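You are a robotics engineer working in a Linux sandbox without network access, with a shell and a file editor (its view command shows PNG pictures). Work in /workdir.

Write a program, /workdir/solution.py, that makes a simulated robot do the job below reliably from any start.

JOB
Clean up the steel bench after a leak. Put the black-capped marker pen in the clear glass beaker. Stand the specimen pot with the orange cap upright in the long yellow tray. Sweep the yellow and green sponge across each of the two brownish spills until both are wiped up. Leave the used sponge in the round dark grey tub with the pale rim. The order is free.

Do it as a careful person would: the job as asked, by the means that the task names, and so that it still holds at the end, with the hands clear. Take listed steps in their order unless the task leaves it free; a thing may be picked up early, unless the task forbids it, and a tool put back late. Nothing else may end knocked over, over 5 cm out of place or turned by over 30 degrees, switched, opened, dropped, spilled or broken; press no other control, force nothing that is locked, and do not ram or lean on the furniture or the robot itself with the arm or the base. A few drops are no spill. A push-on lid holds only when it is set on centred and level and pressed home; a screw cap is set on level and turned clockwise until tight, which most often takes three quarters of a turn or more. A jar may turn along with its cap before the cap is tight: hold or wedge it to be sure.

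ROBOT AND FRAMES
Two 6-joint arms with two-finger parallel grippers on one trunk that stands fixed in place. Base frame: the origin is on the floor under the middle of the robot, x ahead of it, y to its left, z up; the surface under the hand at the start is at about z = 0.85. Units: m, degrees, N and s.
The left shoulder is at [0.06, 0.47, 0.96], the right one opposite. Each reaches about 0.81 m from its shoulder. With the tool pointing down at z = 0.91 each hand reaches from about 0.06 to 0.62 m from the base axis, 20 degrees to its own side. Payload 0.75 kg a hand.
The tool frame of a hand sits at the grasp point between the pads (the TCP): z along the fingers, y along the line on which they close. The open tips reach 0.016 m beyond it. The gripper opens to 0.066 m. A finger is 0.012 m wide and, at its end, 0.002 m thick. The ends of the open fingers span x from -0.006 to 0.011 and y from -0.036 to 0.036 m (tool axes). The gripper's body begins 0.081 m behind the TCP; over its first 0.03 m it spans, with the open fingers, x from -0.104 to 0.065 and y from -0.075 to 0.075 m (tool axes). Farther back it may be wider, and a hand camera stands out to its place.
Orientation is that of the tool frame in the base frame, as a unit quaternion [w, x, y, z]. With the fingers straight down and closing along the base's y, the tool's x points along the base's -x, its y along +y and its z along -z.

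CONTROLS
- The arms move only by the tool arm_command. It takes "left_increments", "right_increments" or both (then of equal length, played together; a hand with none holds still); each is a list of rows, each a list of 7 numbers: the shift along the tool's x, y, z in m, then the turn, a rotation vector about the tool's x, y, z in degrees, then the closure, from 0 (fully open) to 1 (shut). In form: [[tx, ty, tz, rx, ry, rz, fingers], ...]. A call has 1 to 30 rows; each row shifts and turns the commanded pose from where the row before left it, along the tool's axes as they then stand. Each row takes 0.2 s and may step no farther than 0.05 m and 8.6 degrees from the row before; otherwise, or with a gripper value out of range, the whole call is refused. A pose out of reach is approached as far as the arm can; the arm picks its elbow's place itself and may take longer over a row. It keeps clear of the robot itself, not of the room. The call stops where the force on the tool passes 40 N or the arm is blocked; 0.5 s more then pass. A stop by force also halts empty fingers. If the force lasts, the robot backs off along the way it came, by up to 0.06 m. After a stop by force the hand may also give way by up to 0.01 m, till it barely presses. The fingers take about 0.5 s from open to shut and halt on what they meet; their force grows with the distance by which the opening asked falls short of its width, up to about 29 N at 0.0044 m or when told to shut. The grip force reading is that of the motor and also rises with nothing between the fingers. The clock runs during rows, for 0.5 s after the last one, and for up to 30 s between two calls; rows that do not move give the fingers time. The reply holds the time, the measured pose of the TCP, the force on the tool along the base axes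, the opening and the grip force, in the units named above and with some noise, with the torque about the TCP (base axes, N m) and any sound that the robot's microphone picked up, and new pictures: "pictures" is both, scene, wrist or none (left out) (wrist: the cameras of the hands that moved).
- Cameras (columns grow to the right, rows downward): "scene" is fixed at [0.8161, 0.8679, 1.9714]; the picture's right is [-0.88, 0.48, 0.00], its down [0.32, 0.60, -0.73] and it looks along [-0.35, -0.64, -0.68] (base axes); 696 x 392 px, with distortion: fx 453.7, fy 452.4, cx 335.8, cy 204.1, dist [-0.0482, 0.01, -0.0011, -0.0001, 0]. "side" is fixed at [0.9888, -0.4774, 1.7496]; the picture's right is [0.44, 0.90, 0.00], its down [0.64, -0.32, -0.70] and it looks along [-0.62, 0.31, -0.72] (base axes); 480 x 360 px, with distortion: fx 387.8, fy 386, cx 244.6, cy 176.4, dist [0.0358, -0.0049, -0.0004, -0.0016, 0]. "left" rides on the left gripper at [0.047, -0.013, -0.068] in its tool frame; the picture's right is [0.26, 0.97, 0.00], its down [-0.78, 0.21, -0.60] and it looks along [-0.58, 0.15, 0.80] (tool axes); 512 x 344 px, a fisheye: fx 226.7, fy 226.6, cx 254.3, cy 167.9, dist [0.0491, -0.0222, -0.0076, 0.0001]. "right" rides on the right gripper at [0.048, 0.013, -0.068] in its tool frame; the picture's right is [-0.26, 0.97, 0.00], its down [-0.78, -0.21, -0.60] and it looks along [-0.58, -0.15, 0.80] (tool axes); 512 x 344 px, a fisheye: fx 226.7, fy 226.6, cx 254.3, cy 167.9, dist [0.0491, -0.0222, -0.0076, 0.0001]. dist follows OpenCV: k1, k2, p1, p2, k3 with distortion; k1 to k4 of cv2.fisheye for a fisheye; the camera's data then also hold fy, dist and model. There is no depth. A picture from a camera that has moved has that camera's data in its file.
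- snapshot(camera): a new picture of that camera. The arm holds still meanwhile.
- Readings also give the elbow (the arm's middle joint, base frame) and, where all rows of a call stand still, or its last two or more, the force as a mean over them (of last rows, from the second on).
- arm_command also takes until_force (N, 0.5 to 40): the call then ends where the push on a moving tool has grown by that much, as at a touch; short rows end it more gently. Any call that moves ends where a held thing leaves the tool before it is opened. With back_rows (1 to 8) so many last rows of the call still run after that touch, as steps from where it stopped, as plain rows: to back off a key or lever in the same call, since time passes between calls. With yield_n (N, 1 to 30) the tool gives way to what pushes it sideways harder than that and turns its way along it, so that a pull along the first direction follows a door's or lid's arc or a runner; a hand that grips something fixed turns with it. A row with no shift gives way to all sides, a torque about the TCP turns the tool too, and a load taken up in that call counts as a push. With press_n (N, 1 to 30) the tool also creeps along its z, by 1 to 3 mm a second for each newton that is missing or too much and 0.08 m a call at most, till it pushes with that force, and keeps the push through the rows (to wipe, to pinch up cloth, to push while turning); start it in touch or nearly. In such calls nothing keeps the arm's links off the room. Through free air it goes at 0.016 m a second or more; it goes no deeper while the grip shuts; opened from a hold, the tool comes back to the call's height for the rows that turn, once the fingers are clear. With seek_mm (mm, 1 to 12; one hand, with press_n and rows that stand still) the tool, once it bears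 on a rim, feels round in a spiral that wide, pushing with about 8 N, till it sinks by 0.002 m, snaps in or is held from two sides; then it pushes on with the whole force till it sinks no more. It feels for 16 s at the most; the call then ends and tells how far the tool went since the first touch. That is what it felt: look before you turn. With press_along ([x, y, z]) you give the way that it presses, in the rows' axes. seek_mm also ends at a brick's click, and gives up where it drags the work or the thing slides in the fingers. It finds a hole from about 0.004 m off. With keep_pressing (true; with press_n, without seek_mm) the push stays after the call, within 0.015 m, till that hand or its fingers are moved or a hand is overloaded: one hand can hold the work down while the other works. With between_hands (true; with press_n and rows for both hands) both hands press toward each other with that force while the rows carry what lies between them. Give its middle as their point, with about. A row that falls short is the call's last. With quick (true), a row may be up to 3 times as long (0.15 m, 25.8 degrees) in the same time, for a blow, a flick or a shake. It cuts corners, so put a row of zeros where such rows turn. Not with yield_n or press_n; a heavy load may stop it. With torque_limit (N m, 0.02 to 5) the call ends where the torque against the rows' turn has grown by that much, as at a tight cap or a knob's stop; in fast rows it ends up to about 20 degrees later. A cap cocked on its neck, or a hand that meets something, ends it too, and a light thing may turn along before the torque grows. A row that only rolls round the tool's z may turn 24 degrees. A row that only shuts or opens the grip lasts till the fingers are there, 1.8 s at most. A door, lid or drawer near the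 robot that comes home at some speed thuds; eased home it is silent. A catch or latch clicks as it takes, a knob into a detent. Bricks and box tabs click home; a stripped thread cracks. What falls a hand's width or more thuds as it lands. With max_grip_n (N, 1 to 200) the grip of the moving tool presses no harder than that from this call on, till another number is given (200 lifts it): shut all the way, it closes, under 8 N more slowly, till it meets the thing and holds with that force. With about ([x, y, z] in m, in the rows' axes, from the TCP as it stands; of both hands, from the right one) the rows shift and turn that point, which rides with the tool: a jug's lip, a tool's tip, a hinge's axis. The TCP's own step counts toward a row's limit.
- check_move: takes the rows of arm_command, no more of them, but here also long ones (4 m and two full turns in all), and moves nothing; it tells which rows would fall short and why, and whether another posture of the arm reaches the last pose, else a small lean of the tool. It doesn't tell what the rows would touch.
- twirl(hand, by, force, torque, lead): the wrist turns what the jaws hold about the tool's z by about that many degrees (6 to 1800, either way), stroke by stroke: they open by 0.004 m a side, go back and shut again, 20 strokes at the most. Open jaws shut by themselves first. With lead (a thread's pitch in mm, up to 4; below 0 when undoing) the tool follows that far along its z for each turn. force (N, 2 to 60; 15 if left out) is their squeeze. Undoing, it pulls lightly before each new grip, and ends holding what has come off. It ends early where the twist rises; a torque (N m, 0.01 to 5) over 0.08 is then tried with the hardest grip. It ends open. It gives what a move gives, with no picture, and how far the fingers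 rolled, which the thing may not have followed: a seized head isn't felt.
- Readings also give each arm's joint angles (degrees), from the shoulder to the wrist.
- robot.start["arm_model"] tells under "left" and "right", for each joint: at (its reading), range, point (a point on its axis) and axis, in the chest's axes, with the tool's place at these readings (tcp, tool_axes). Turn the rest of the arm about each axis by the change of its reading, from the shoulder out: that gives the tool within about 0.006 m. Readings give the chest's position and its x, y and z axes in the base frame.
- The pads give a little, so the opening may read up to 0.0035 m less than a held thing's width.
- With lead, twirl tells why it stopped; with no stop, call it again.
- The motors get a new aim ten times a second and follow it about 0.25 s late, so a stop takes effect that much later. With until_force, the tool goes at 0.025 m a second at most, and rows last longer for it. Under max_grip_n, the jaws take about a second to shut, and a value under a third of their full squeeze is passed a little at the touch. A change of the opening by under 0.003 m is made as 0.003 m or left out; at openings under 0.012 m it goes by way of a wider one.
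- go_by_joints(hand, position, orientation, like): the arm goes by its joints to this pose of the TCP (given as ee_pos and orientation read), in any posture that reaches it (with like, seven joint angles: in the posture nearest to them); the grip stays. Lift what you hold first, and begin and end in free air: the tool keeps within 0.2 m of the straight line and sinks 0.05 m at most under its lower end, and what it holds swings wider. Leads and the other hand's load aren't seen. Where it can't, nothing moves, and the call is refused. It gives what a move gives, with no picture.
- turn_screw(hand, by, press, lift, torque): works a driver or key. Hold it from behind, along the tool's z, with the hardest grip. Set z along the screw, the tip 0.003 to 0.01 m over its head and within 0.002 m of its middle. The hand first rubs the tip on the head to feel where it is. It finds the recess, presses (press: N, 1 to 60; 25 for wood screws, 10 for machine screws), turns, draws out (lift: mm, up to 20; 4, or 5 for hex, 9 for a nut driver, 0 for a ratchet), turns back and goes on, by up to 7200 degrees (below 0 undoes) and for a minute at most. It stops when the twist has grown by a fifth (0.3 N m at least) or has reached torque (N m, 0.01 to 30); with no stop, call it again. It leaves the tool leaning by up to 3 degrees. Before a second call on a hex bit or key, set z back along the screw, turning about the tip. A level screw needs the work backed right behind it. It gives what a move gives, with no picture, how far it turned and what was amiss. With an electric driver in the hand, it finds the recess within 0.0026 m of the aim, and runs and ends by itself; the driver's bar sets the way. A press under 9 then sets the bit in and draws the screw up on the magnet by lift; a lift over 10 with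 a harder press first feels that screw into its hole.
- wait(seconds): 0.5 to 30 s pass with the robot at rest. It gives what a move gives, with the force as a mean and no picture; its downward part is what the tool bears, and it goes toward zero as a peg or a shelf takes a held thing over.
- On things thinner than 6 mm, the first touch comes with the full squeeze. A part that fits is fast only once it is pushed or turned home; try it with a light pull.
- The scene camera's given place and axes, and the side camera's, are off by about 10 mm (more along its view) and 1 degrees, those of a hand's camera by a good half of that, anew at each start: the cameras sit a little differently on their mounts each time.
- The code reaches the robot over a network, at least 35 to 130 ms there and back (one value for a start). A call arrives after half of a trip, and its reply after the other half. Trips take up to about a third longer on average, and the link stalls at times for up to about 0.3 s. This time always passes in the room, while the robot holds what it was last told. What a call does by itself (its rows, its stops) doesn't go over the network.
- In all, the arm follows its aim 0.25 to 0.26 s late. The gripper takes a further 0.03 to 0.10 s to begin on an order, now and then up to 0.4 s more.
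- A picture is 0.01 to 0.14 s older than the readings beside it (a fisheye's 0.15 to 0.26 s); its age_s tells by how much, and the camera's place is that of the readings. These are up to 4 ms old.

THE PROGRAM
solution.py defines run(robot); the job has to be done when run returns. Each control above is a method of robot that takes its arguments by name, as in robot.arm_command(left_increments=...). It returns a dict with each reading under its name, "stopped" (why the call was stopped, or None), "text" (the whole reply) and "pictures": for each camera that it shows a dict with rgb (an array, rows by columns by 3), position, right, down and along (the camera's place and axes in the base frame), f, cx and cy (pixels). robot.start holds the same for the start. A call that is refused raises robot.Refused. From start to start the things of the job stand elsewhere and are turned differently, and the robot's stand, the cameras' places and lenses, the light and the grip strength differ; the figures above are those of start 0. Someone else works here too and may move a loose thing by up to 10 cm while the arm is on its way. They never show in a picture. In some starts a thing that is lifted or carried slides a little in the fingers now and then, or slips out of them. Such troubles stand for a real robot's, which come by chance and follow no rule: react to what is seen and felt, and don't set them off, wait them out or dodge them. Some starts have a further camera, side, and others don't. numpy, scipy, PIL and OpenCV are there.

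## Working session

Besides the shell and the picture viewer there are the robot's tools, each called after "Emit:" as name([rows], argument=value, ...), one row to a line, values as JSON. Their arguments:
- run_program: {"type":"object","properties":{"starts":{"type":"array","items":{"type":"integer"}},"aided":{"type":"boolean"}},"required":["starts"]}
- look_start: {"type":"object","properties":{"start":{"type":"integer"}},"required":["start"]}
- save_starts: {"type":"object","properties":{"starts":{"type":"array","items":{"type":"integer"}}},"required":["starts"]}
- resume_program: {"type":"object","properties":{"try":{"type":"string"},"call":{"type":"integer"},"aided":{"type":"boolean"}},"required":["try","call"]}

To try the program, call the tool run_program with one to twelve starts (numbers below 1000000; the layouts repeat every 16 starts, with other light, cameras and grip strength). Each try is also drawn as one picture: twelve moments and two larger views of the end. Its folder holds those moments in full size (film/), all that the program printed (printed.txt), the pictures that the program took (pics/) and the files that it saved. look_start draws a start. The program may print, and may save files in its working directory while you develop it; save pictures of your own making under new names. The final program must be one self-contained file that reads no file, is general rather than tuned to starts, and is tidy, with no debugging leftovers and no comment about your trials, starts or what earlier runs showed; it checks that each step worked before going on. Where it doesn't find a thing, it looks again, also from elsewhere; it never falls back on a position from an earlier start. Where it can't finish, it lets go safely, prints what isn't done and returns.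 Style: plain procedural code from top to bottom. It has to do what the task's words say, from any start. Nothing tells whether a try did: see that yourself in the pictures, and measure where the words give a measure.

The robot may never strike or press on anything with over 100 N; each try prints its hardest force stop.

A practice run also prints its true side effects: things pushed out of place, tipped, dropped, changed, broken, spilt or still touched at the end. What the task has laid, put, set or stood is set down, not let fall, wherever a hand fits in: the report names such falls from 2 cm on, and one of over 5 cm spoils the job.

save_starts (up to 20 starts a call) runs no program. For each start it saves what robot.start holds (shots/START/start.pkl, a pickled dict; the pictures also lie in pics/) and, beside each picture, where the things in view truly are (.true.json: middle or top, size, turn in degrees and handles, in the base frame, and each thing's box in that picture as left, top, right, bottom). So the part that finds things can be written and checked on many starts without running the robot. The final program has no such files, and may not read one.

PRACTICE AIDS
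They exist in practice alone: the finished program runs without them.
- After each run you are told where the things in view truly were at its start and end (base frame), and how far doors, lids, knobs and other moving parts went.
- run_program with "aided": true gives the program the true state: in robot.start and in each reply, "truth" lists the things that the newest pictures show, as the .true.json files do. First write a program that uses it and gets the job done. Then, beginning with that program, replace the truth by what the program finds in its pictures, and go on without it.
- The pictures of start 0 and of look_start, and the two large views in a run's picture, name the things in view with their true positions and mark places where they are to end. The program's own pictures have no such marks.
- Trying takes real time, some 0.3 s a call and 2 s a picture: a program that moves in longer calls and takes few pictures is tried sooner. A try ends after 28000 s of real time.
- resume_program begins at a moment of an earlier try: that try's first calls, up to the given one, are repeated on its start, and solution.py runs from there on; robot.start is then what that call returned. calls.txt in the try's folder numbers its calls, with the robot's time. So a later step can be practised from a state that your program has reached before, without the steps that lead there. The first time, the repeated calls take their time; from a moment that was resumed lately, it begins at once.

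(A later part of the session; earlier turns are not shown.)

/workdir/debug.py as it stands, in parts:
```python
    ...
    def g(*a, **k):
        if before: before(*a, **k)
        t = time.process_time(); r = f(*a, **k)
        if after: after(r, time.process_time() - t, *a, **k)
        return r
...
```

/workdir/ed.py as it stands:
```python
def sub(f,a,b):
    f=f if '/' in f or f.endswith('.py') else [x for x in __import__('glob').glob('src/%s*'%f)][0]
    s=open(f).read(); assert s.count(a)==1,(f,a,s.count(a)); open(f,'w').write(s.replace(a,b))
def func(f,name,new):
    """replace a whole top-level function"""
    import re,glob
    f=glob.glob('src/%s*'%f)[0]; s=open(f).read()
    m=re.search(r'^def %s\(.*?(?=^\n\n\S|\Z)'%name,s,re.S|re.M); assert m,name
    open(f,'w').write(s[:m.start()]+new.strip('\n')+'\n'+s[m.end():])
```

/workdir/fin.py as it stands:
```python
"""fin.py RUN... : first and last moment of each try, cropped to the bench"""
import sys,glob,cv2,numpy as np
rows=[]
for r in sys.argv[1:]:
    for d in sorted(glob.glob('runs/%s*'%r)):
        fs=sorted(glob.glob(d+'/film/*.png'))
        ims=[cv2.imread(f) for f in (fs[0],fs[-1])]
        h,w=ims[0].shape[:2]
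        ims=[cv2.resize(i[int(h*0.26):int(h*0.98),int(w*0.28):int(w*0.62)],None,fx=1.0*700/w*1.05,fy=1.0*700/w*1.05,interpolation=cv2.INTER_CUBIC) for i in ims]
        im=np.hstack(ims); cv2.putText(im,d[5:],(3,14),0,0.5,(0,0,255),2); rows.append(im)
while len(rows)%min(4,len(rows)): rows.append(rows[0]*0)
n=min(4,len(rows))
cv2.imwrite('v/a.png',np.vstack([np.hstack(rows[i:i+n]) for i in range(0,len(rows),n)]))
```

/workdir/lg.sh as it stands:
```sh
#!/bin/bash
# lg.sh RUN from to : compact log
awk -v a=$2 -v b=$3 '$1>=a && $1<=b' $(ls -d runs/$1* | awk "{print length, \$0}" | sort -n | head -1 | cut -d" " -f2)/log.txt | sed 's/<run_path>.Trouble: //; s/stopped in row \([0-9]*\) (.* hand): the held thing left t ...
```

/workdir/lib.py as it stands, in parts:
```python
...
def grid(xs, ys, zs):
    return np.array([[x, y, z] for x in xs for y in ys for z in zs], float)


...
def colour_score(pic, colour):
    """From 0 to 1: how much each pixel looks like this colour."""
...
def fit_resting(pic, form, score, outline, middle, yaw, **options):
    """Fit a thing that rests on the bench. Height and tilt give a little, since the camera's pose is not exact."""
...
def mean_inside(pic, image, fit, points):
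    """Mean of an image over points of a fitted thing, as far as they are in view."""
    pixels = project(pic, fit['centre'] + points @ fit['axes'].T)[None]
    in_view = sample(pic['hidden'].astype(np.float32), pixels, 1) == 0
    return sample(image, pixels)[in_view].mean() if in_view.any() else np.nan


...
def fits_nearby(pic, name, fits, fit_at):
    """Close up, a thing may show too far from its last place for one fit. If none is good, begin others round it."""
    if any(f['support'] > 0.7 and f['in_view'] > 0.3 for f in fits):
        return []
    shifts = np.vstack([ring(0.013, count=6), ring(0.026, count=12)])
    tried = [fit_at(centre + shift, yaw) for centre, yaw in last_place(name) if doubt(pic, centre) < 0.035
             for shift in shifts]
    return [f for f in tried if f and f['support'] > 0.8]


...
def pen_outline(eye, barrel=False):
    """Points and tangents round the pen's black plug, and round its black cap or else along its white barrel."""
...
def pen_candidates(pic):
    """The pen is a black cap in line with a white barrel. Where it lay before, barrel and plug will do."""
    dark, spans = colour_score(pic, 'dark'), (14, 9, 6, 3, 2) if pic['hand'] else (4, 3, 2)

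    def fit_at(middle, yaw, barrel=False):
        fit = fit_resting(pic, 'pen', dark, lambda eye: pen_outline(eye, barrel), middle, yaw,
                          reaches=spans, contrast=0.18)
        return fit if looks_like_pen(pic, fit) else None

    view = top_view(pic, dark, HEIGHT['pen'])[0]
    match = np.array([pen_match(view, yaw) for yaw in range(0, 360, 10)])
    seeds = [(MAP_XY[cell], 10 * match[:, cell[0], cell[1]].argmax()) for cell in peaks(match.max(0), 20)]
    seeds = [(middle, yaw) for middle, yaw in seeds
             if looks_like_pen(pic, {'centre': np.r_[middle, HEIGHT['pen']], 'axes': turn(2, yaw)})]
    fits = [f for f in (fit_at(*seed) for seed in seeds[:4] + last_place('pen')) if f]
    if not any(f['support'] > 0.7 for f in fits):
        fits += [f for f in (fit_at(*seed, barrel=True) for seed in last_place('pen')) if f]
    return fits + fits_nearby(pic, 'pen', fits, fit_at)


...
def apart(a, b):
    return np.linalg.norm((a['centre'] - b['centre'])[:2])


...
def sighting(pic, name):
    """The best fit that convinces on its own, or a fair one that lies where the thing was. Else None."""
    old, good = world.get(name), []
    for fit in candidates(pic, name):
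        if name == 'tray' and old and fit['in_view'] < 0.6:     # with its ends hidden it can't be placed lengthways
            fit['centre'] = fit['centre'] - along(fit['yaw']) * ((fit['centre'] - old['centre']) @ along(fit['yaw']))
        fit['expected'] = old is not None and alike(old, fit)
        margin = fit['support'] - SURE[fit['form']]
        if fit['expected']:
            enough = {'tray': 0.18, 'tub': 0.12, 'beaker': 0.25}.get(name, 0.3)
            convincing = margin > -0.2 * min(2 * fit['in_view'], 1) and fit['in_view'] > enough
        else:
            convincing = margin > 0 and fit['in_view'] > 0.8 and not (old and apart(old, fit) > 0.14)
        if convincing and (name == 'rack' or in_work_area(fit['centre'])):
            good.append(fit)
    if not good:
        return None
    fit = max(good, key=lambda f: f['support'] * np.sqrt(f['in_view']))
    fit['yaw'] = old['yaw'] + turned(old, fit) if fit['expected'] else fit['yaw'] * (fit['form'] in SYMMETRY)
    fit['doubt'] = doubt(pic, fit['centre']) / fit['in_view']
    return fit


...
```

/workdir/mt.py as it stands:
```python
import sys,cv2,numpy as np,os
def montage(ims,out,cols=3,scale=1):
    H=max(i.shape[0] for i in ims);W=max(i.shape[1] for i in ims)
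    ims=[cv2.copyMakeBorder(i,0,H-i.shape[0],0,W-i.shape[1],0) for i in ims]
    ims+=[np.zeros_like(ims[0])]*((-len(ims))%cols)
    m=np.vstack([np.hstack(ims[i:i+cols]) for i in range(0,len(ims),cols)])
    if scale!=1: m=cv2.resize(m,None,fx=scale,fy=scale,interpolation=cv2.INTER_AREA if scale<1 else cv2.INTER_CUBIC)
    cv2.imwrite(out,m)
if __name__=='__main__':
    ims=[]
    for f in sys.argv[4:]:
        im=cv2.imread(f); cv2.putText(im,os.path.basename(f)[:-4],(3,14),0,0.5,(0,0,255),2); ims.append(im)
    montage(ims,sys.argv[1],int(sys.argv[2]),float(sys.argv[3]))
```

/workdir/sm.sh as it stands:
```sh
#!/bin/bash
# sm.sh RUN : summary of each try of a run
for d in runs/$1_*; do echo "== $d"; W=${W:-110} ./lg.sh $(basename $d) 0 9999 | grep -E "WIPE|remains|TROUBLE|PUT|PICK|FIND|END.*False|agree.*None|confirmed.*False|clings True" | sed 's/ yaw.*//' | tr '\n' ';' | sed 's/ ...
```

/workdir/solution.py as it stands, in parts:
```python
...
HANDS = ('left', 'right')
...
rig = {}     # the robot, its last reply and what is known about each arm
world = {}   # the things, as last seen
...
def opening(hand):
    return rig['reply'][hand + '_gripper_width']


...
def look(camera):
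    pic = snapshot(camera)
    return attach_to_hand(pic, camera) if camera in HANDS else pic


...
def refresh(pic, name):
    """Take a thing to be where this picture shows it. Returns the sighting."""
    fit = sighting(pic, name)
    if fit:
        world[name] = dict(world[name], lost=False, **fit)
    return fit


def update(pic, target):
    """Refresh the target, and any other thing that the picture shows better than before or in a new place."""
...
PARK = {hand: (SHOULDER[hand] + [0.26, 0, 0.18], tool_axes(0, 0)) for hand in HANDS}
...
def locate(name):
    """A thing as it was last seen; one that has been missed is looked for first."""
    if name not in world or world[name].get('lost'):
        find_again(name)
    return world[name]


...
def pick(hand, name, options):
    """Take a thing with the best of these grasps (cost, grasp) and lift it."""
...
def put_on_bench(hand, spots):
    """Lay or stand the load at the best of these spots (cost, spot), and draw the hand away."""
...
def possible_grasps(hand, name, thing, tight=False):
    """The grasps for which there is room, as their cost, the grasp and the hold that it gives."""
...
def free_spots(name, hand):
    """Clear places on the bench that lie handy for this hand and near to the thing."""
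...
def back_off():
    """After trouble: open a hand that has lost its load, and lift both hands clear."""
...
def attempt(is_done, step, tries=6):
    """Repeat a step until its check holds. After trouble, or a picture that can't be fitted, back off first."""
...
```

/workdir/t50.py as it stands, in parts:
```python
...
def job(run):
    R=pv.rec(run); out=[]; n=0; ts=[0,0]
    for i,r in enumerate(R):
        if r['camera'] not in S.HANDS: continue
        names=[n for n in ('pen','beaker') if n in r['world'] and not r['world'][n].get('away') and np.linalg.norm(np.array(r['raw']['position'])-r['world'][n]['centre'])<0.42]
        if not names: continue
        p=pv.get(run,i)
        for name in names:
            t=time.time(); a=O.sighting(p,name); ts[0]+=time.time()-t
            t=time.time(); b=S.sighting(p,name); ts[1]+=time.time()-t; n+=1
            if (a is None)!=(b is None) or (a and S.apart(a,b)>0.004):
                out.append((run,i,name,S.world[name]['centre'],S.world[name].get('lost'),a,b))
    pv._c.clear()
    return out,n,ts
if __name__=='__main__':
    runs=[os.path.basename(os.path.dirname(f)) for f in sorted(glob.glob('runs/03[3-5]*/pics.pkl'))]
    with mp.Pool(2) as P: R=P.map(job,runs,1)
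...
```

```bash
cd /workdir && ./sm.sh 041 && python3 fin.py 041 && python3 - <<'E'
import glob,re,numpy as np
for f in sorted(glob.glob('runs/041*/log.txt')):
    L=open(f).read().splitlines(); step=None; free=[]
    for i,l in enumerate(L):
        m=re.search(r'STEP (\w+)',l)
        if m: step=m.group(1)
        if ' lags ' in l:
            lags,fz=[eval(x) for x in re.findall(r'\[.*?\]',l)]
            free+=[z for a,z in zip(lags,fz) if a<1]
            if step in('stand_pot_in_tray','put_pen_in_beaker') and 'True' in L[i-1]: print(f[5:16],step[:9],lags[-5:],fz[-5:])
    print('  free max',max(free),len(free))
E
```

```text
== runs/041_start76
 33.6 PICK left pot [0.298,-0.029,0.914];121.1 PICK left pen [0.370,0.193,0.859];197.4 PICK left sponge [0.300,0.274,0.882];234.8 WIPE left [0.391,0.044] 5112 (p34);301.9 remains 0 (p39);301.9 PUT left 40 [0.308,-0,0.882];321.0 PICK right sponge [0.310,-0.001,0.882];357.0 WIPE right [0.427,-0.120] 5552 (p48);453.1 remains 0 (p50);
 496.5 END park_hands True cpu 0 real 1539
== runs/041_start78
 35.7 PICK left pot [0.254,-0.077,0.914];112.3 PICK left pen [0.422,0.125,0.859];184.5 PICK left sponge [0.265,0.116,0.882];221.6 PUT left 1 [0.274,-0,0.882];235.9 PICK right sponge [0.274,-0.001,0.882];267.2 WIPE right [0.356,-0.006] 4888 (p39);312.9 remains 0 (p41);312.9 WIPE right [0.376,-0.168] 4744;365.8 remains 0 (p45);
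 416.5 END park_hands True cpu 0 real 1237
== runs/041_start79
 34.9 PICK left pot [0.246,-0.071,0.914];112.6 PICK left sponge [0.319,0.153,0.882];141.9 PUT left 1 [0.266,-0,0.882];157.5 PICK right sponge [0.266,-0.000,0.882];195.6 WIPE right [0.351,-0.007] 4848 (p32);303.7 remains 0 (p34);303.7 WIPE right [0.363,-0.16] 4908;370.5 remains 0 (p38);398.9 PICK left pen [0.425,0.098,0.859];
 497.6 END park_hands True cpu 0 real 1726
== runs/041_start80
 36.9 PICK left pot [0.301,-0.135,0.914];122.5 PICK left pen [0.409,0.134,0.859];138.5 TROUBLE the pen is not where it was;141.9 FIND pen;151.5 PICK left pen [0.465,0.180,0.859];220.4 PICK right sponge [0.329,0.059,0.882];252.5 WIPE right [0.395,-0.059] 4236 (p36);303.6 remains 0 (p38);303.6 WIPE right [0.425,-0.223] 4968;380.5 remains 0 (p40);
 440.1 END park_hands True cpu 0 real 1351
== runs/041_start81
 35.5 PICK left pot [0.354,-0.085,0.914];115.5 PICK left pen [0.488,0.149,0.859];146.8 PUT left 1 [0.404,0.33,0.859];164.9 PICK left pen [0.408,0.329,0.859];225.6 PICK left sponge [0.375,0.163,0.882];255.3 PUT left 1 [0.374,0.06,0.882];273.8 PICK right sponge [0.375,0.058,0.882];307.9 WIPE right [0.443,-0.001] 4052 (p44);358.9 remains 0 (p46);358.9 WIPE right [0.473,-0.174] 5156;433.0 remains 0 (p48);
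 477.6 END park_hands True cpu 0 real 1454
== runs/041_start82
 36.3 PICK left pot [0.357,-0.086,0.914];118.6 PICK left sponge [0.390,0.208,0.882];150.1 PUT left 1 [0.377,-0.03,0.882];171.0 PICK right sponge [0.378,-0.032,0.882];206.4 WIPE right [0.452,-0.003] 4968 (p32);273.8 remains 0 (p34);273.8 WIPE right [0.475,-0.175] 5192;354.4 remains 0 (p37);384.8 PICK left pen [0.489,0.077,0.859];
 475.4 END park_hands True cpu 0 real 1554
041_start76 stand_pot [0.2, -0.3, 0.0, 2.7, 4.9] [5.3, 5.5, 10.0, 13.5, 16.6]
041_start76 put_pen_i [-0.1, 1.3, 4.0] [-2.8, 6.5, 7.4]
041_start76 put_pen_i [-0.9, -1.7, 0.1, 3.2, 6.2] [3.6, 6.0, 7.7, 9.0, 10.9]
  free max 10.0 76
041_start78 stand_pot [-1.1, 0.6, -1.0, 0.2, 2.7] [0.5, 4.0, 7.2, 12.3, 21.1]
041_start78 put_pen_i [-0.2, -0.9, 1.2, 1.5, 4.0] [5.9, 5.8, 6.5, 13.0, 17.0]
041_start78 put_pen_i [-3.0, -0.8, 1.6, 4.4, 6.9] [4.2, 1.6, 11.7, 12.7, 19.3]
  free max 12.3 60
041_start79 stand_pot [-0.8, 0.4, 0.4, 2.6, 4.9] [6.0, 0.3, 8.8, 12.3, 18.7]
041_start79 put_pen_i [-2.6, 0.1, 2.7] [11.5, 11.1, 15.1]
041_start79 put_pen_i [-1.7, -1.1, 1.5, 4.2, 6.8] [4.7, 4.9, 7.9, 11.5, 15.8]
  free max 11.5 86
041_start80 stand_pot [1.3, -0.4, -1.1, 0.2, 2.5] [3.6, 6.5, 5.2, 7.5, 18.2]
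041_start80 put_pen_i [0.9, 1.3, 0.7, 3.3, 6.1] [5.4, 5.5, 6.8, 10.3, 17.7]
041_start80 put_pen_i [-0.1, -1.1, 1.4, 3.6, 6.3] [-3.1, 3.5, 7.8, 14.4, 16.0]
  free max 7.6 70
041_start81 stand_pot [-1.2, -1.8, 0.2, 2.3, 5.1] [6.6, 6.4, 6.6, 13.9, 14.8]
041_start81 put_pen_i [0.6, 2.9, 4.0] [-0.3, 3.8, 11.4]
041_start81 put_pen_i [0.6, -1.1, -1.0, 1.7, 4.9] [5.9, 6.9, 9.0, 13.0, 16.8]
041_start81 put_pen_i [-0.0, 0.0, 0.3, 2.4, 5.0] [6.6, 6.8, 7.0, 14.3, 24.5]
041_start81 put_pen_i [-1.9, -2.0, 0.6, 3.5, 5.9] [5.2, 5.1, 4.9, 5.5, 12.1]
  free max 9.0 83
041_start82 stand_pot [0.4, 0.6, 0.6, 3.2, 5.7] [-1.3, 2.6, 8.1, 14.4, 16.7]
041_start82 put_pen_i [0.9, 0.1, -1.0, 1.7, 4.5] [5.4, 2.7, 8.6, 10.7, 15.9]
041_start82 put_pen_i [-1.7, -1.1, 1.8, 4.3, 6.9] [4.6, 6.8, 7.6, 9.6, 11.4]
  free max 8.6 74
```

View /workdir/v/a.png

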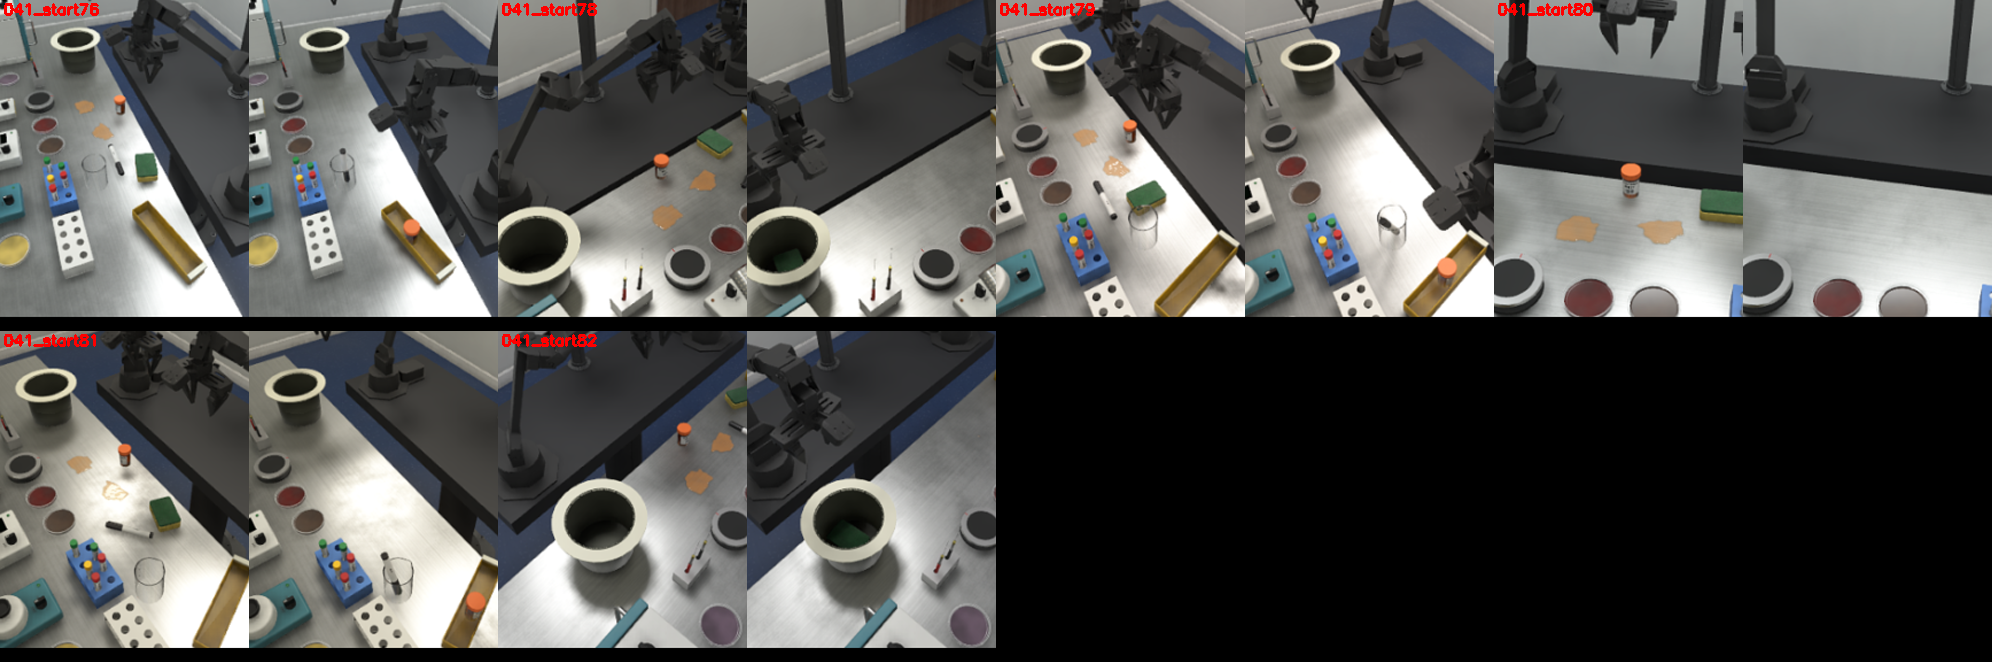

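```bash
cd /workdir && cat > exp.py <<'E'
def _job(robot):
    rig.update(robot=robot, reply=robot.start, shunned=[], handled=set(), chosen=PARK['left'], surveys=0)
    for hand in HANDS:
        rig[hand] = {'lag': np.array([0, -0.3, -0.2, 0, -0.4, 0]), 'closure': 0.0, 'held': None,
                     'mount': (np.zeros(3), np.eye(3)), 'measured': False}
    world.clear(); world['spills'] = []
    attempt(all_is_seen, look_round, 3)
    rng = np.random.default_rng(int(1000 * world['pen']['centre'][0]))
    for shift, skew in ((0.05, 0), (-0.058, 0), (0.05, 33), (-0.058, 17), (-0.058, 33), (0.05, 17)):
        try:
            locate('pen')
            opts = {h: [(c + 3 * rng.random(), g) for c, g, held in possible_grasps(h, 'pen', world['pen'], True) if g['shift'] == shift and abs(g['skew']) == skew] for h in HANDS}
            h = min(HANDS, key=lambda h: min([c for c, g in opts[h]], default=np.inf))
            if not opts[h]:
                print(shift, skew, 'no option'); continue
            pick(h, 'pen', sorted(opts[h], key=lambda o: o[0]))
            held = rig[h]['held']
            print(shift, skew, h, 'held', np.round(held['centre'], 3), np.round(held['axes'][:, 0], 2), opening(h))
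            look(h)
            put_on_bench(h, [(3 * rng.random(), s) for s in free_spots('pen', h)])
            a = dict(world['pen']); f = refresh(look(h), 'pen')
            print('   put', np.round(a['centre'], 3), round(a['yaw']), f and (np.round(f['centre'], 3), round(f['yaw'])))
        except Trouble as t:
            print(shift, skew, 'Trouble', t); back_off()
            attempt(hands_are_empty, empty_hands, 3)
def run(robot):
    try: _job(robot)
    finally: pickle.dump(_pics, open('pics.pkl', 'wb'))
E
cat build.sh; ./build.sh debug.py exp.py; tail -3 solution.py
```

```text
#!/bin/bash
cd /workdir; python3 - "$@" <<'P'
import glob,sys
parts=[open(f).read().strip('\n') for f in sorted(glob.glob('src/*.py'))]
open('lib.py','w').write('\n\n\n'.join(parts)+'\n')
open('solution.py','w').write('\n\n\n'.join(parts+[open(f).read().strip('\n') for f in sys.argv[1:]])+'\n')
P
def run(robot):
    try: _job(robot)
    finally: pickle.dump(_pics, open('pics.pkl', 'wb'))
```

Emit:
run_program(starts=[78,79])

```text
start 78: the program ran to its end; ended at 293 s after 220 calls; force stops 0; side effects: sponge was laid on the spill, not wiped over it; picture: runs/042_start78/film.png
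truly, at the start (base frame, m): marker pen middle [0.413, 0.129, 0.859], turned -68.0 degrees; lab beaker middle [0.431, 0.424, 0.897], turned 66.0 degrees; specimen pot middle [0.255, -0.08, 0.884], turned 90.0 degrees; drip tray top [0.282, 0.395, 0.854], turned 76.0 degrees; sponge middle [0.266, 0.125, 0.866]; waste tub middle [0.331, -0.529, 0.92], turned 133.0 degrees; pot cap middle [0.255, -0.08, 0.915], turned 90.0 degrees; tube cap middle [0.517, 0.202, 0.948], turned -99.0 degrees; tube cap middle [0.517, 0.238, 0.948], turned -110.0 degrees; tube cap middle [0.553, 0.166, 0.948], turned -66.0 degrees; sample tube middle [0.517, 0.202, 0.903], turned -99.0 degrees; tube cap middle [0.553, 0.238, 0.948], turned -77.0 degrees; sample tube middle [0.517, 0.238, 0.903], turned -110.0 degrees; tube cap middle [0.553, 0.274, 0.948], turned -88.0 degrees; sample tube middle [0.553, 0.166, 0.903], turned -66.0 degrees; petri dish lid middle [0.54, -0.1, 0.861], turned -90.0 degrees
truly, at the end (base frame, m): marker pen middle [0.406, 0.278, 0.86], turned 3.0 degrees; lab beaker middle [0.431, 0.424, 0.897], turned 66.0 degrees; specimen pot middle [0.255, -0.08, 0.884], turned 90.0 degrees; drip tray top [0.282, 0.395, 0.854], turned 76.0 degrees; sponge middle [0.266, 0.125, 0.866]; waste tub middle [0.331, -0.529, 0.92], turned 133.0 degrees; tube cap middle [0.517, 0.238, 0.948], turned -110.0 degrees; sample tube middle [0.517, 0.238, 0.903], turned -110.0 degrees; tube cap middle [0.517, 0.202, 0.948], turned -99.0 degrees; sample tube middle [0.517, 0.202, 0.903], turned -99.0 degrees; tube cap middle [0.553, 0.274, 0.948], turned -88.0 degrees; tube cap middle [0.553, 0.238, 0.948], turned -77.0 degrees; sample tube middle [0.553, 0.274, 0.903], turned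 -88.0 degrees; sample tube middle [0.553, 0.238, 0.903], turned -77.0 degrees; blue tube rack middle [0.535, 0.22, 0.875], turned -90.0 degrees; yellow drip tray middle [0.282, 0.394, 0.871], turned 76.0 degrees
truly, parts that move: turntable disc turns from 0 (shut) to 360 (open) degrees: 0 at the start, 0 to 0 on the way, 0 at the end; incubator switch turns from 0 (shut) to 90 (open) degrees: 0 at the start, 0 to 0 on the way, 0 at the end; incubator door turns from 0 (shut) to 110 (open) degrees: 0 at the start, 0 to 0 on the way, 0 at the end
0.05 0 Trouble the pen is not where it was
-0.058 0 left held [-0.055 -0.     0.016] [-0.98  0.    0.18] 0.0158
   put [0.394 0.27  0.859] 59 (array([0.399, 0.268, 0.86 ]), 58)
0.05 33 left held [ 0.038 -0.    -0.015] [-0.94  0.    0.34] 0.0172
   put [0.394 0.271 0.859] -66 (array([0.393, 0.274, 0.866]), -67)
-0.058 17 left held [-0.05  -0.    -0.009] [0.97 0.   0.26] 0.0165
   put [0.394 0.24  0.859] -70 (array([0.397, 0.244, 0.861]), -70)
-0.058 33 left held [-0.048  0.     0.006] [-1. -0.  0.] 0.0158
   put [0.394 0.241 0.859] 55 (array([0.404, 0.253, 0.86 ]), 58)
0.05 17 left held [ 0.039 -0.    -0.023] [-0.79  0.    0.61] 0.0167
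   put [0.395 0.27  0.859] 4 (array([0.406, 0.269, 0.855]), 3)

start 79: the program ran to its end; ended at 254 s after 198 calls; force stops 0; side effects: sponge was laid on the spill, not wiped over it; picture: runs/042_start79/film.png
truly, at the start (base frame, m): marker pen middle [0.425, 0.1, 0.859], turned -91.0 degrees; lab beaker middle [0.385, 0.254, 0.897], turned 36.0 degrees; specimen pot middle [0.255, -0.08, 0.884], turned 90.0 degrees; drip tray top [0.328, 0.411, 0.854], turned 18.0 degrees; sponge middle [0.325, 0.156, 0.866]; waste tub middle [0.333, -0.477, 0.92], turned -27.0 degrees; pot cap middle [0.255, -0.08, 0.915], turned 90.0 degrees; tube cap middle [0.517, 0.202, 0.948], turned -99.0 degrees; tube cap middle [0.517, 0.238, 0.948], turned -110.0 degrees; tube cap middle [0.553, 0.166, 0.948], turned -66.0 degrees; tube cap middle [0.553, 0.238, 0.948], turned -77.0 degrees; tube cap middle [0.553, 0.274, 0.948], turned -88.0 degrees; sample tube middle [0.517, 0.202, 0.903], turned -99.0 degrees; sample tube middle [0.517, 0.238, 0.903], turned -110.0 degrees; sample tube middle [0.553, 0.166, 0.903], turned -66.0 degrees; sample tube middle [0.553, 0.238, 0.903], turned -77.0 degrees
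truly, at the end (base frame, m): marker pen middle [0.35, -0.169, 0.859], turned 28.0 degrees; lab beaker middle [0.385, 0.254, 0.897], turned 36.0 degrees; specimen pot middle [0.255, -0.08, 0.884], turned 90.0 degrees; drip tray top [0.328, 0.411, 0.854], turned 18.0 degrees; sponge middle [0.325, 0.156, 0.866]; waste tub middle [0.333, -0.477, 0.92], turned -27.0 degrees; pot cap middle [0.255, -0.08, 0.915], turned 90.0 degrees; turntable disc middle [0.54, -0.24, 0.877], turned to 0.0 degrees (shut 0.0, open 360.0); plate turntable middle [0.54, -0.24, 0.86], turned -90.0 degrees; wire loop middle [0.531, -0.378, 0.96], turned 90.0 degrees; petri dish lid middle [0.54, -0.1, 0.861], turned -90.0 degrees; blood agar dish middle [0.54, -0.1, 0.857], turned -90.0 degrees; wire loop middle [0.531, -0.422, 0.96], turned 90.0 degrees; yellow drip tray middle [0.327, 0.411, 0.871], turned 18.0 degrees; loop stand middle [0.525, -0.4, 0.872], turned -90.0 degrees; steriliser switch middle [0.665, -0.22, 0.897], turned to 0.0 degrees (shut 0.0, open 90.0)
truly, parts that move: turntable disc turns from 0 (shut) to 360 (open) degrees: 0 at the start, 0 to 0 on the way, 0 at the end; incubator switch turns from 0 (shut) to 90 (open) degrees: 0 at the start, 0 to 0 on the way, 0 at the end; steriliser switch turns from 0 (shut) to 90 (open) degrees: 0 at the start, 0 to 0 on the way, 0 at the end
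0.05 0 left held [ 0.051  0.    -0.007] [-0.95  0.01  0.31] 0.019
   put [0.267 0.029 0.859] -30 (array([0.266, 0.027, 0.853]), -30)
-0.058 0 left held [-0.055 -0.001  0.028] [-0.94  0.    0.35] 0.0159
   put [0.267 0.029 0.859] -30 (array([0.264, 0.027, 0.858]), -31)
0.05 33 left held [ 0.041 -0.    -0.011] [-0.94  0.    0.34] 0.0169
   put [0.267 0.028 0.859] 25 (array([0.263, 0.025, 0.854]), 25)
-0.058 17 right held [-0.045  0.     0.038] [-0.86 -0.    0.5 ] 0.0156
   put [ 0.328 -0.239  0.859] 6 (array([ 0.329, -0.237,  0.85 ]), 6)
-0.058 33 Trouble the pen is not where it was
0.05 17 Trouble the pen is not where it was
```

```bash
cd /workdir && ./lg.sh 042_start78 30 70; echo; ./lg.sh 042_start79 185 260
```

```text
 30.6 go left [0.29,0.45,1.13] hl [0,0] (p6)
 36.2 agree rack [0.540,0.213,0.9] yaw 91 0.4s (p9)
 36.2 agree tub [0.327,-0.526,0.99] yaw 0 1.5s
 36.2 agree tray [0.291,0.391,0.886] yaw 76 0.3s
 36.2 agree beaker [0.435,0.424,0.945] yaw 0 1.8s
 36.2 agree pot [0.254,-0.077,0.914] yaw 0 2.4s
 36.2 agree sponge [0.269,0.119,0.882] yaw -177 1.1s
 36.2 agree pen [0.424,0.123,0.859] yaw -66 8.3s
 36.2 spills [([0.377,-0.168],4744),([0.356,-0.006],4892)]
 36.2 END look_round True cpu 18 real 85
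 36.2 PICK left pen [0.424,0.123,0.859] yaw -66 6.0
 54.8 fingers left (0.046,) 0.046 0.1
 54.8 go left [0.403,0.171,0.958] hl [114,0]
 59.5 chose {'turn': 180,'lean': 0,'shift': 0.05,'skew': 0,'cost': 4.666} cost 6.0
 60.6 update pen [0.417,0.125,0.856] yaw -67 sup 0.93 view 0.48 tcp [0.406,0.170,0.952] hl [114,0] (p10)
 65.7 update pen None tcp [0.397,0.173,0.897] hl [114,-0] (p11)
 65.7 TROUBLE the pen is not where it was
 69.4 STEP empty_hands
 69.4 END empty_hands True cpu 0 real 136
 69.4 FIND pen
 69.4 go left [0.429,0.174,1.084] hl [76,-12]

 189.3 update pen [0.267,0.015,0.851] yaw 19 sup 0.64 view 0.96 tcp [0.193,-0.005,0.884] hl [2,30] (p26)
 195.3 lower True at [0.210,-0.002,0.862] goal [0.210,-0.004,0.846] F [-4.5,2.2,17.8]
 195.3 lags [-2.4,-0.3,2.4,5.1] fz [5.7,8.9,8.2,17.8]
 198.0 fingers right (0,22) 0.015 21.7
 202.5 PUT right 40 [0.296,-0.24,0.859] yaw 44 (p28)
 202.5 go right [0.269,-0.245,0.914] hl [6,30]
 206.3 chose (array([ 0.269,-0.245, 0.869]),array([[-0.860,-0.101 , 0.499],
 213.6 lower True at [0.271,-0.245,0.865] goal [0.269,-0.245,0.844] F [-5.4,2.2,19.5]
 213.6 lags [-1.1,-0.8,-0.8,-1,-1.5,-1.3,1,3.9] fz [7.5,7.2,6.6,8,7.1,6.9,10.1,19.5]
 216.1 fingers right (0.066,) 0.064 0.0
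 218.9 update pen [0.329,-0.237,0.849] yaw 6 sup 0.88 view 1.00 tcp [0.230,-0.25,0.951] hl [6,31] (p29)
 218.9 PICK right pen [0.329,-0.237,0.849] yaw 6 sup 0.88 view 1.00 9.2
 221.9 fingers right (0.046,) 0.045 0.2
 221.9 go right [0.243,-0.228,0.943] hl [-27,20]
 223.7 chose {'turn': 0,'lean': 20,'shift': -0.058,'skew': -33,'cost': 8.833} cost 9.2
 224.8 update pen None tcp [0.243,-0.230,0.941] hl [-27,20] (p30)
 224.8 TROUBLE the pen is not where it was
 227.8 STEP empty_hands
 227.8 END empty_hands True cpu 0 real 442
 227.8 FIND pen
 227.8 go right [0.376,-0.253,1.084] hl [-19,-12]
 229.7 chose None cost 4.6
 230.7 go right [0.17,-0.181,1.016] hl [-19,15] (p31)
 233.3 chose None cost 7.2
 236.7 agree pen [0.324,-0.214,0.859] yaw 9 3.3s (p34)
 236.7 PICK right pen [0.324,-0.214,0.859] yaw 9 5.4
 241.7 fingers right (0.046,) 0.045 0.2
 241.7 go right [0.342,-0.202,0.952] hl [-8,20]
 243.7 chose {'turn': 0,'lean': 20,'shift': 0.05,'skew': -17,'cost': 5.166} cost 5.4
 244.7 update pen [0.324,-0.227,0.859] yaw 6 sup 0.88 view 0.70 tcp [0.338,-0.202,0.951] hl [-9,20] (p35)
 250.2 update pen None tcp [0.362,-0.219,0.896] hl [-11,20] (p36)
 250.2 TROUBLE the pen is not where it was
 253.5 STEP empty_hands
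 253.5 END empty_hands True cpu 0 real 487
```

```bash
cd /workdir && ./build.sh && python3 pv.py x1.25 042_start78 10 11 042_start79 29 30 35 36
```

```text
(no output)
```

View /workdir/v/a.png

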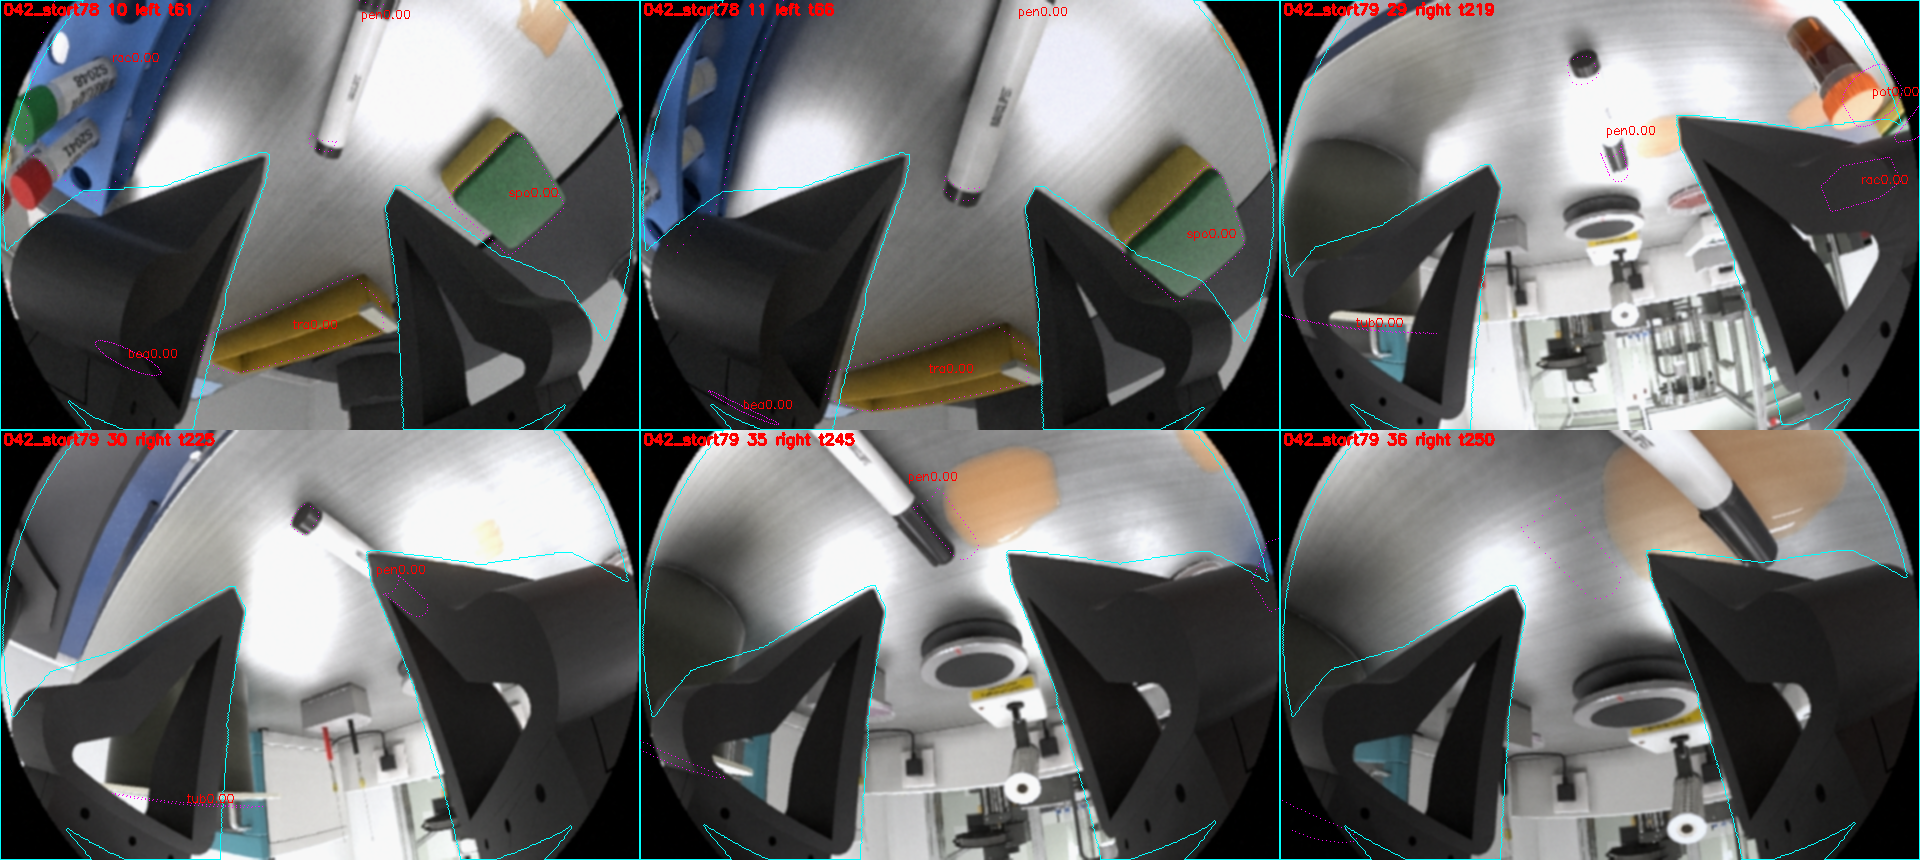

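```bash
cd /workdir && cat > e_.py <<'E'
from ed import *
func('60','looks_like_pen','''
def looks_like_pen(pic, fit):
    """The barrel is light, and the cap is dark or, where that is out of view, the plug."""
    light = pic['rgb'].min(-1)
    cap, barrel, plug = (mean_inside(pic, light, fit, grid(np.linspace(a, b, 8), [-0.005, 0.0, 0.005], [0.004]))
                         for a, b in ((0.03, 0.06), (-0.05, 0.005), (-0.067, -0.063)))
    return barrel > 110 and (plug if np.isnan(cap) else cap) < 0.65 * barrel
''')
E
python3 e_.py && ./build.sh && cat > t52.py <<'E'
import numpy as np,lib as S,pv
for run,i in (('042_start78',10),('042_start78',11),('042_start79',30),('042_start79',36)):
    p=pv.get(run,i); w=S.world['pen']
    print(run,i,w['centre'],[(f['centre'],round(f['yaw']),round(f['support'],2),round(f['in_view'],2)) for f in S.pen_candidates(p) if S.apart(f,w)<0.06])
    s=S.sighting(p,'pen'); print('   ->',s and s['centre'])
    dark=S.colour_score(p,'dark')
    for b in (0,1):
        f=S.fit_resting(p,'pen',dark,lambda e:S.pen_outline(e,b),w['centre'],w['yaw'],reaches=(14,9,6,3,2),contrast=0.18)
        print('     ',b,f['centre'],round(f['yaw']),round(f['support'],2),round(f['in_view'],2),[S.mean_inside(p,p['rgb'].min(-1),f,S.grid(np.linspace(a,b,8),[-0.005,0,0.005],[0.004])) for a,b in ((0.03,0.06),(-0.05,0.005),(-0.067,-0.063))])
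E
python3 t52.py
```

```text
042_start78 10 [0.4247 0.1239 0.859 ] [(array([0.4174, 0.1259, 0.8567]), -67, np.float64(0.93), np.float64(0.48))]
   -> [0.4174 0.1259 0.8567]
      0 [0.4174 0.1259 0.8567] -67 0.93 0.48 [np.float32(58.029533), np.float32(215.85225), np.float32(57.773148)]
      1 [0.4178 0.1261 0.856 ] -66 0.71 1.0 [np.float32(64.06477), np.float32(213.29393), np.float32(59.753933)]
042_start78 11 [0.4174 0.1259 0.8567] [(array([0.4192, 0.1233, 0.8633]), -66, np.float64(0.83), np.float64(0.3))]
   -> None
      0 [0.4192 0.1233 0.8633] -66 0.83 0.3 [nan, np.float32(171.83655), np.float32(52.76717)]
      1 [0.4165 0.1264 0.8572] -67 0.5 0.86 [nan, np.float32(170.49304), np.float32(57.45854)]
042_start79 30 [ 0.3294 -0.2373  0.8495] [(array([ 0.2856, -0.2607,  0.8464]), 134, np.float64(0.17), np.float64(1.0)), (array([ 0.3245, -0.2317,  0.8595]), 6, np.float64(0.94), np.float64(0.3)), (array([ 0.3244, -0.231 ,  0.8597]), 6, np.float64(0.94), np.float64(0.3)), (array([ 0.3243, -0.2309,  0.8596]), 7, np.float64(1.0), np.float64(0.3))]
   -> None
      0 [ 0.3245 -0.2317  0.8595] 6 0.94 0.3 [nan, np.float32(243.88553), np.float32(74.558495)]
      1 [ 0.3236 -0.2299  0.8617] 7 0.81 0.65 [nan, np.float32(243.98698), np.float32(73.72735)]
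042_start79 36 [ 0.3241 -0.2277  0.8593] []
   -> None
      0 [ 0.3241 -0.2277  0.859 ] 6 0.0 0.7 [np.float32(149.6957), np.float32(129.83824), nan]
      1 [ 0.3241 -0.2277  0.859 ] 6 0.0 0.37 [np.float32(149.6957), np.float32(129.83824), nan]
```

```bash
cd /workdir && cat > e_.py <<'E'
from ed import *
sub('70',"{'tray': 0.18, 'tub': 0.12, 'beaker': 0.25}.get(name, 0.3)","{'tray': 0.18, 'tub': 0.12, 'beaker': 0.25, 'pen': 0.25}.get(name, 0.3)")
sub('60',"    if not any(f['support'] > 0.7 for f in fits):","    if not any(f['support'] > 0.7 and f['in_view'] > 0.35 for f in fits):")
sub('60',"    if any(f['support'] > 0.7 and f['in_view'] > 0.3 for f in fits):","    if any(f['support'] > 0.7 and f['in_view'] > 0.25 for f in fits):")
E
python3 e_.py && ./build.sh && python3 t52.py | grep -- '->' ; sed -i "s/runs\/03\[3-5\]\*\/pics.pkl')/runs\/03[45]*\/pics.pkl')+glob.glob('runs\/04[12]*\/pics.pkl')/; s/for n in ('pen','beaker')/for n in ('pen',)/" t50.py; (nohup python3 t50.py > t50.out 2>&1 &) ; sleep 420; cat t50.out
```

```text
   -> [0.4174 0.1259 0.8567]
   -> [0.4192 0.1233 0.8633]
   -> [ 0.3236 -0.2299  0.8617]
   -> None
372 [319.0583 354.876 ]
034_start51 25 pen  None -> [5 4 5] s0.92 v0.49
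034_start51 26 pen  None -> [3 7 7] s0.88 v0.49
034_start51 33 pen  None -> [15 10  1] s0.88 v0.40
034_start55 18 pen  None -> [21  5  2] s0.89 v0.37
034_start55 20 pen  None -> [26  7 -1] s0.93 v0.61
034_start56 35 pen  None -> [ 8  3 -2] s0.85 v0.82
041_start79 18 pen  None -> [ 26  13 -11] s0.63 v0.78
041_start79 26 pen  None -> [15 -2  1] s0.71 v0.43
041_start79 27 pen  None -> [20  2 -1] s0.82 v0.45
041_start79 29 pen  None -> [21  3 -3] s0.70 v0.41
041_start79 37 pen  None -> [-6  3 -1] s0.72 v0.30
041_start82 32 pen  None -> [ -1  13 -11] s0.64 v0.51
041_start82 33 pen  None -> [-6 -7  1] s0.88 v0.51
041_start82 34 pen  None -> [ 0  0 -2] s1.00 v0.65
042_start78 11 pen  None -> [ 2 -3  7] s0.83 v0.30
042_start79 30 pen  None -> [-6  7 12] s0.81 v0.65
```

```bash
cd /workdir && ./build.sh debug.py && rm -rf src_v2 && cp -r src src_v2
```

```text
(no output)
```

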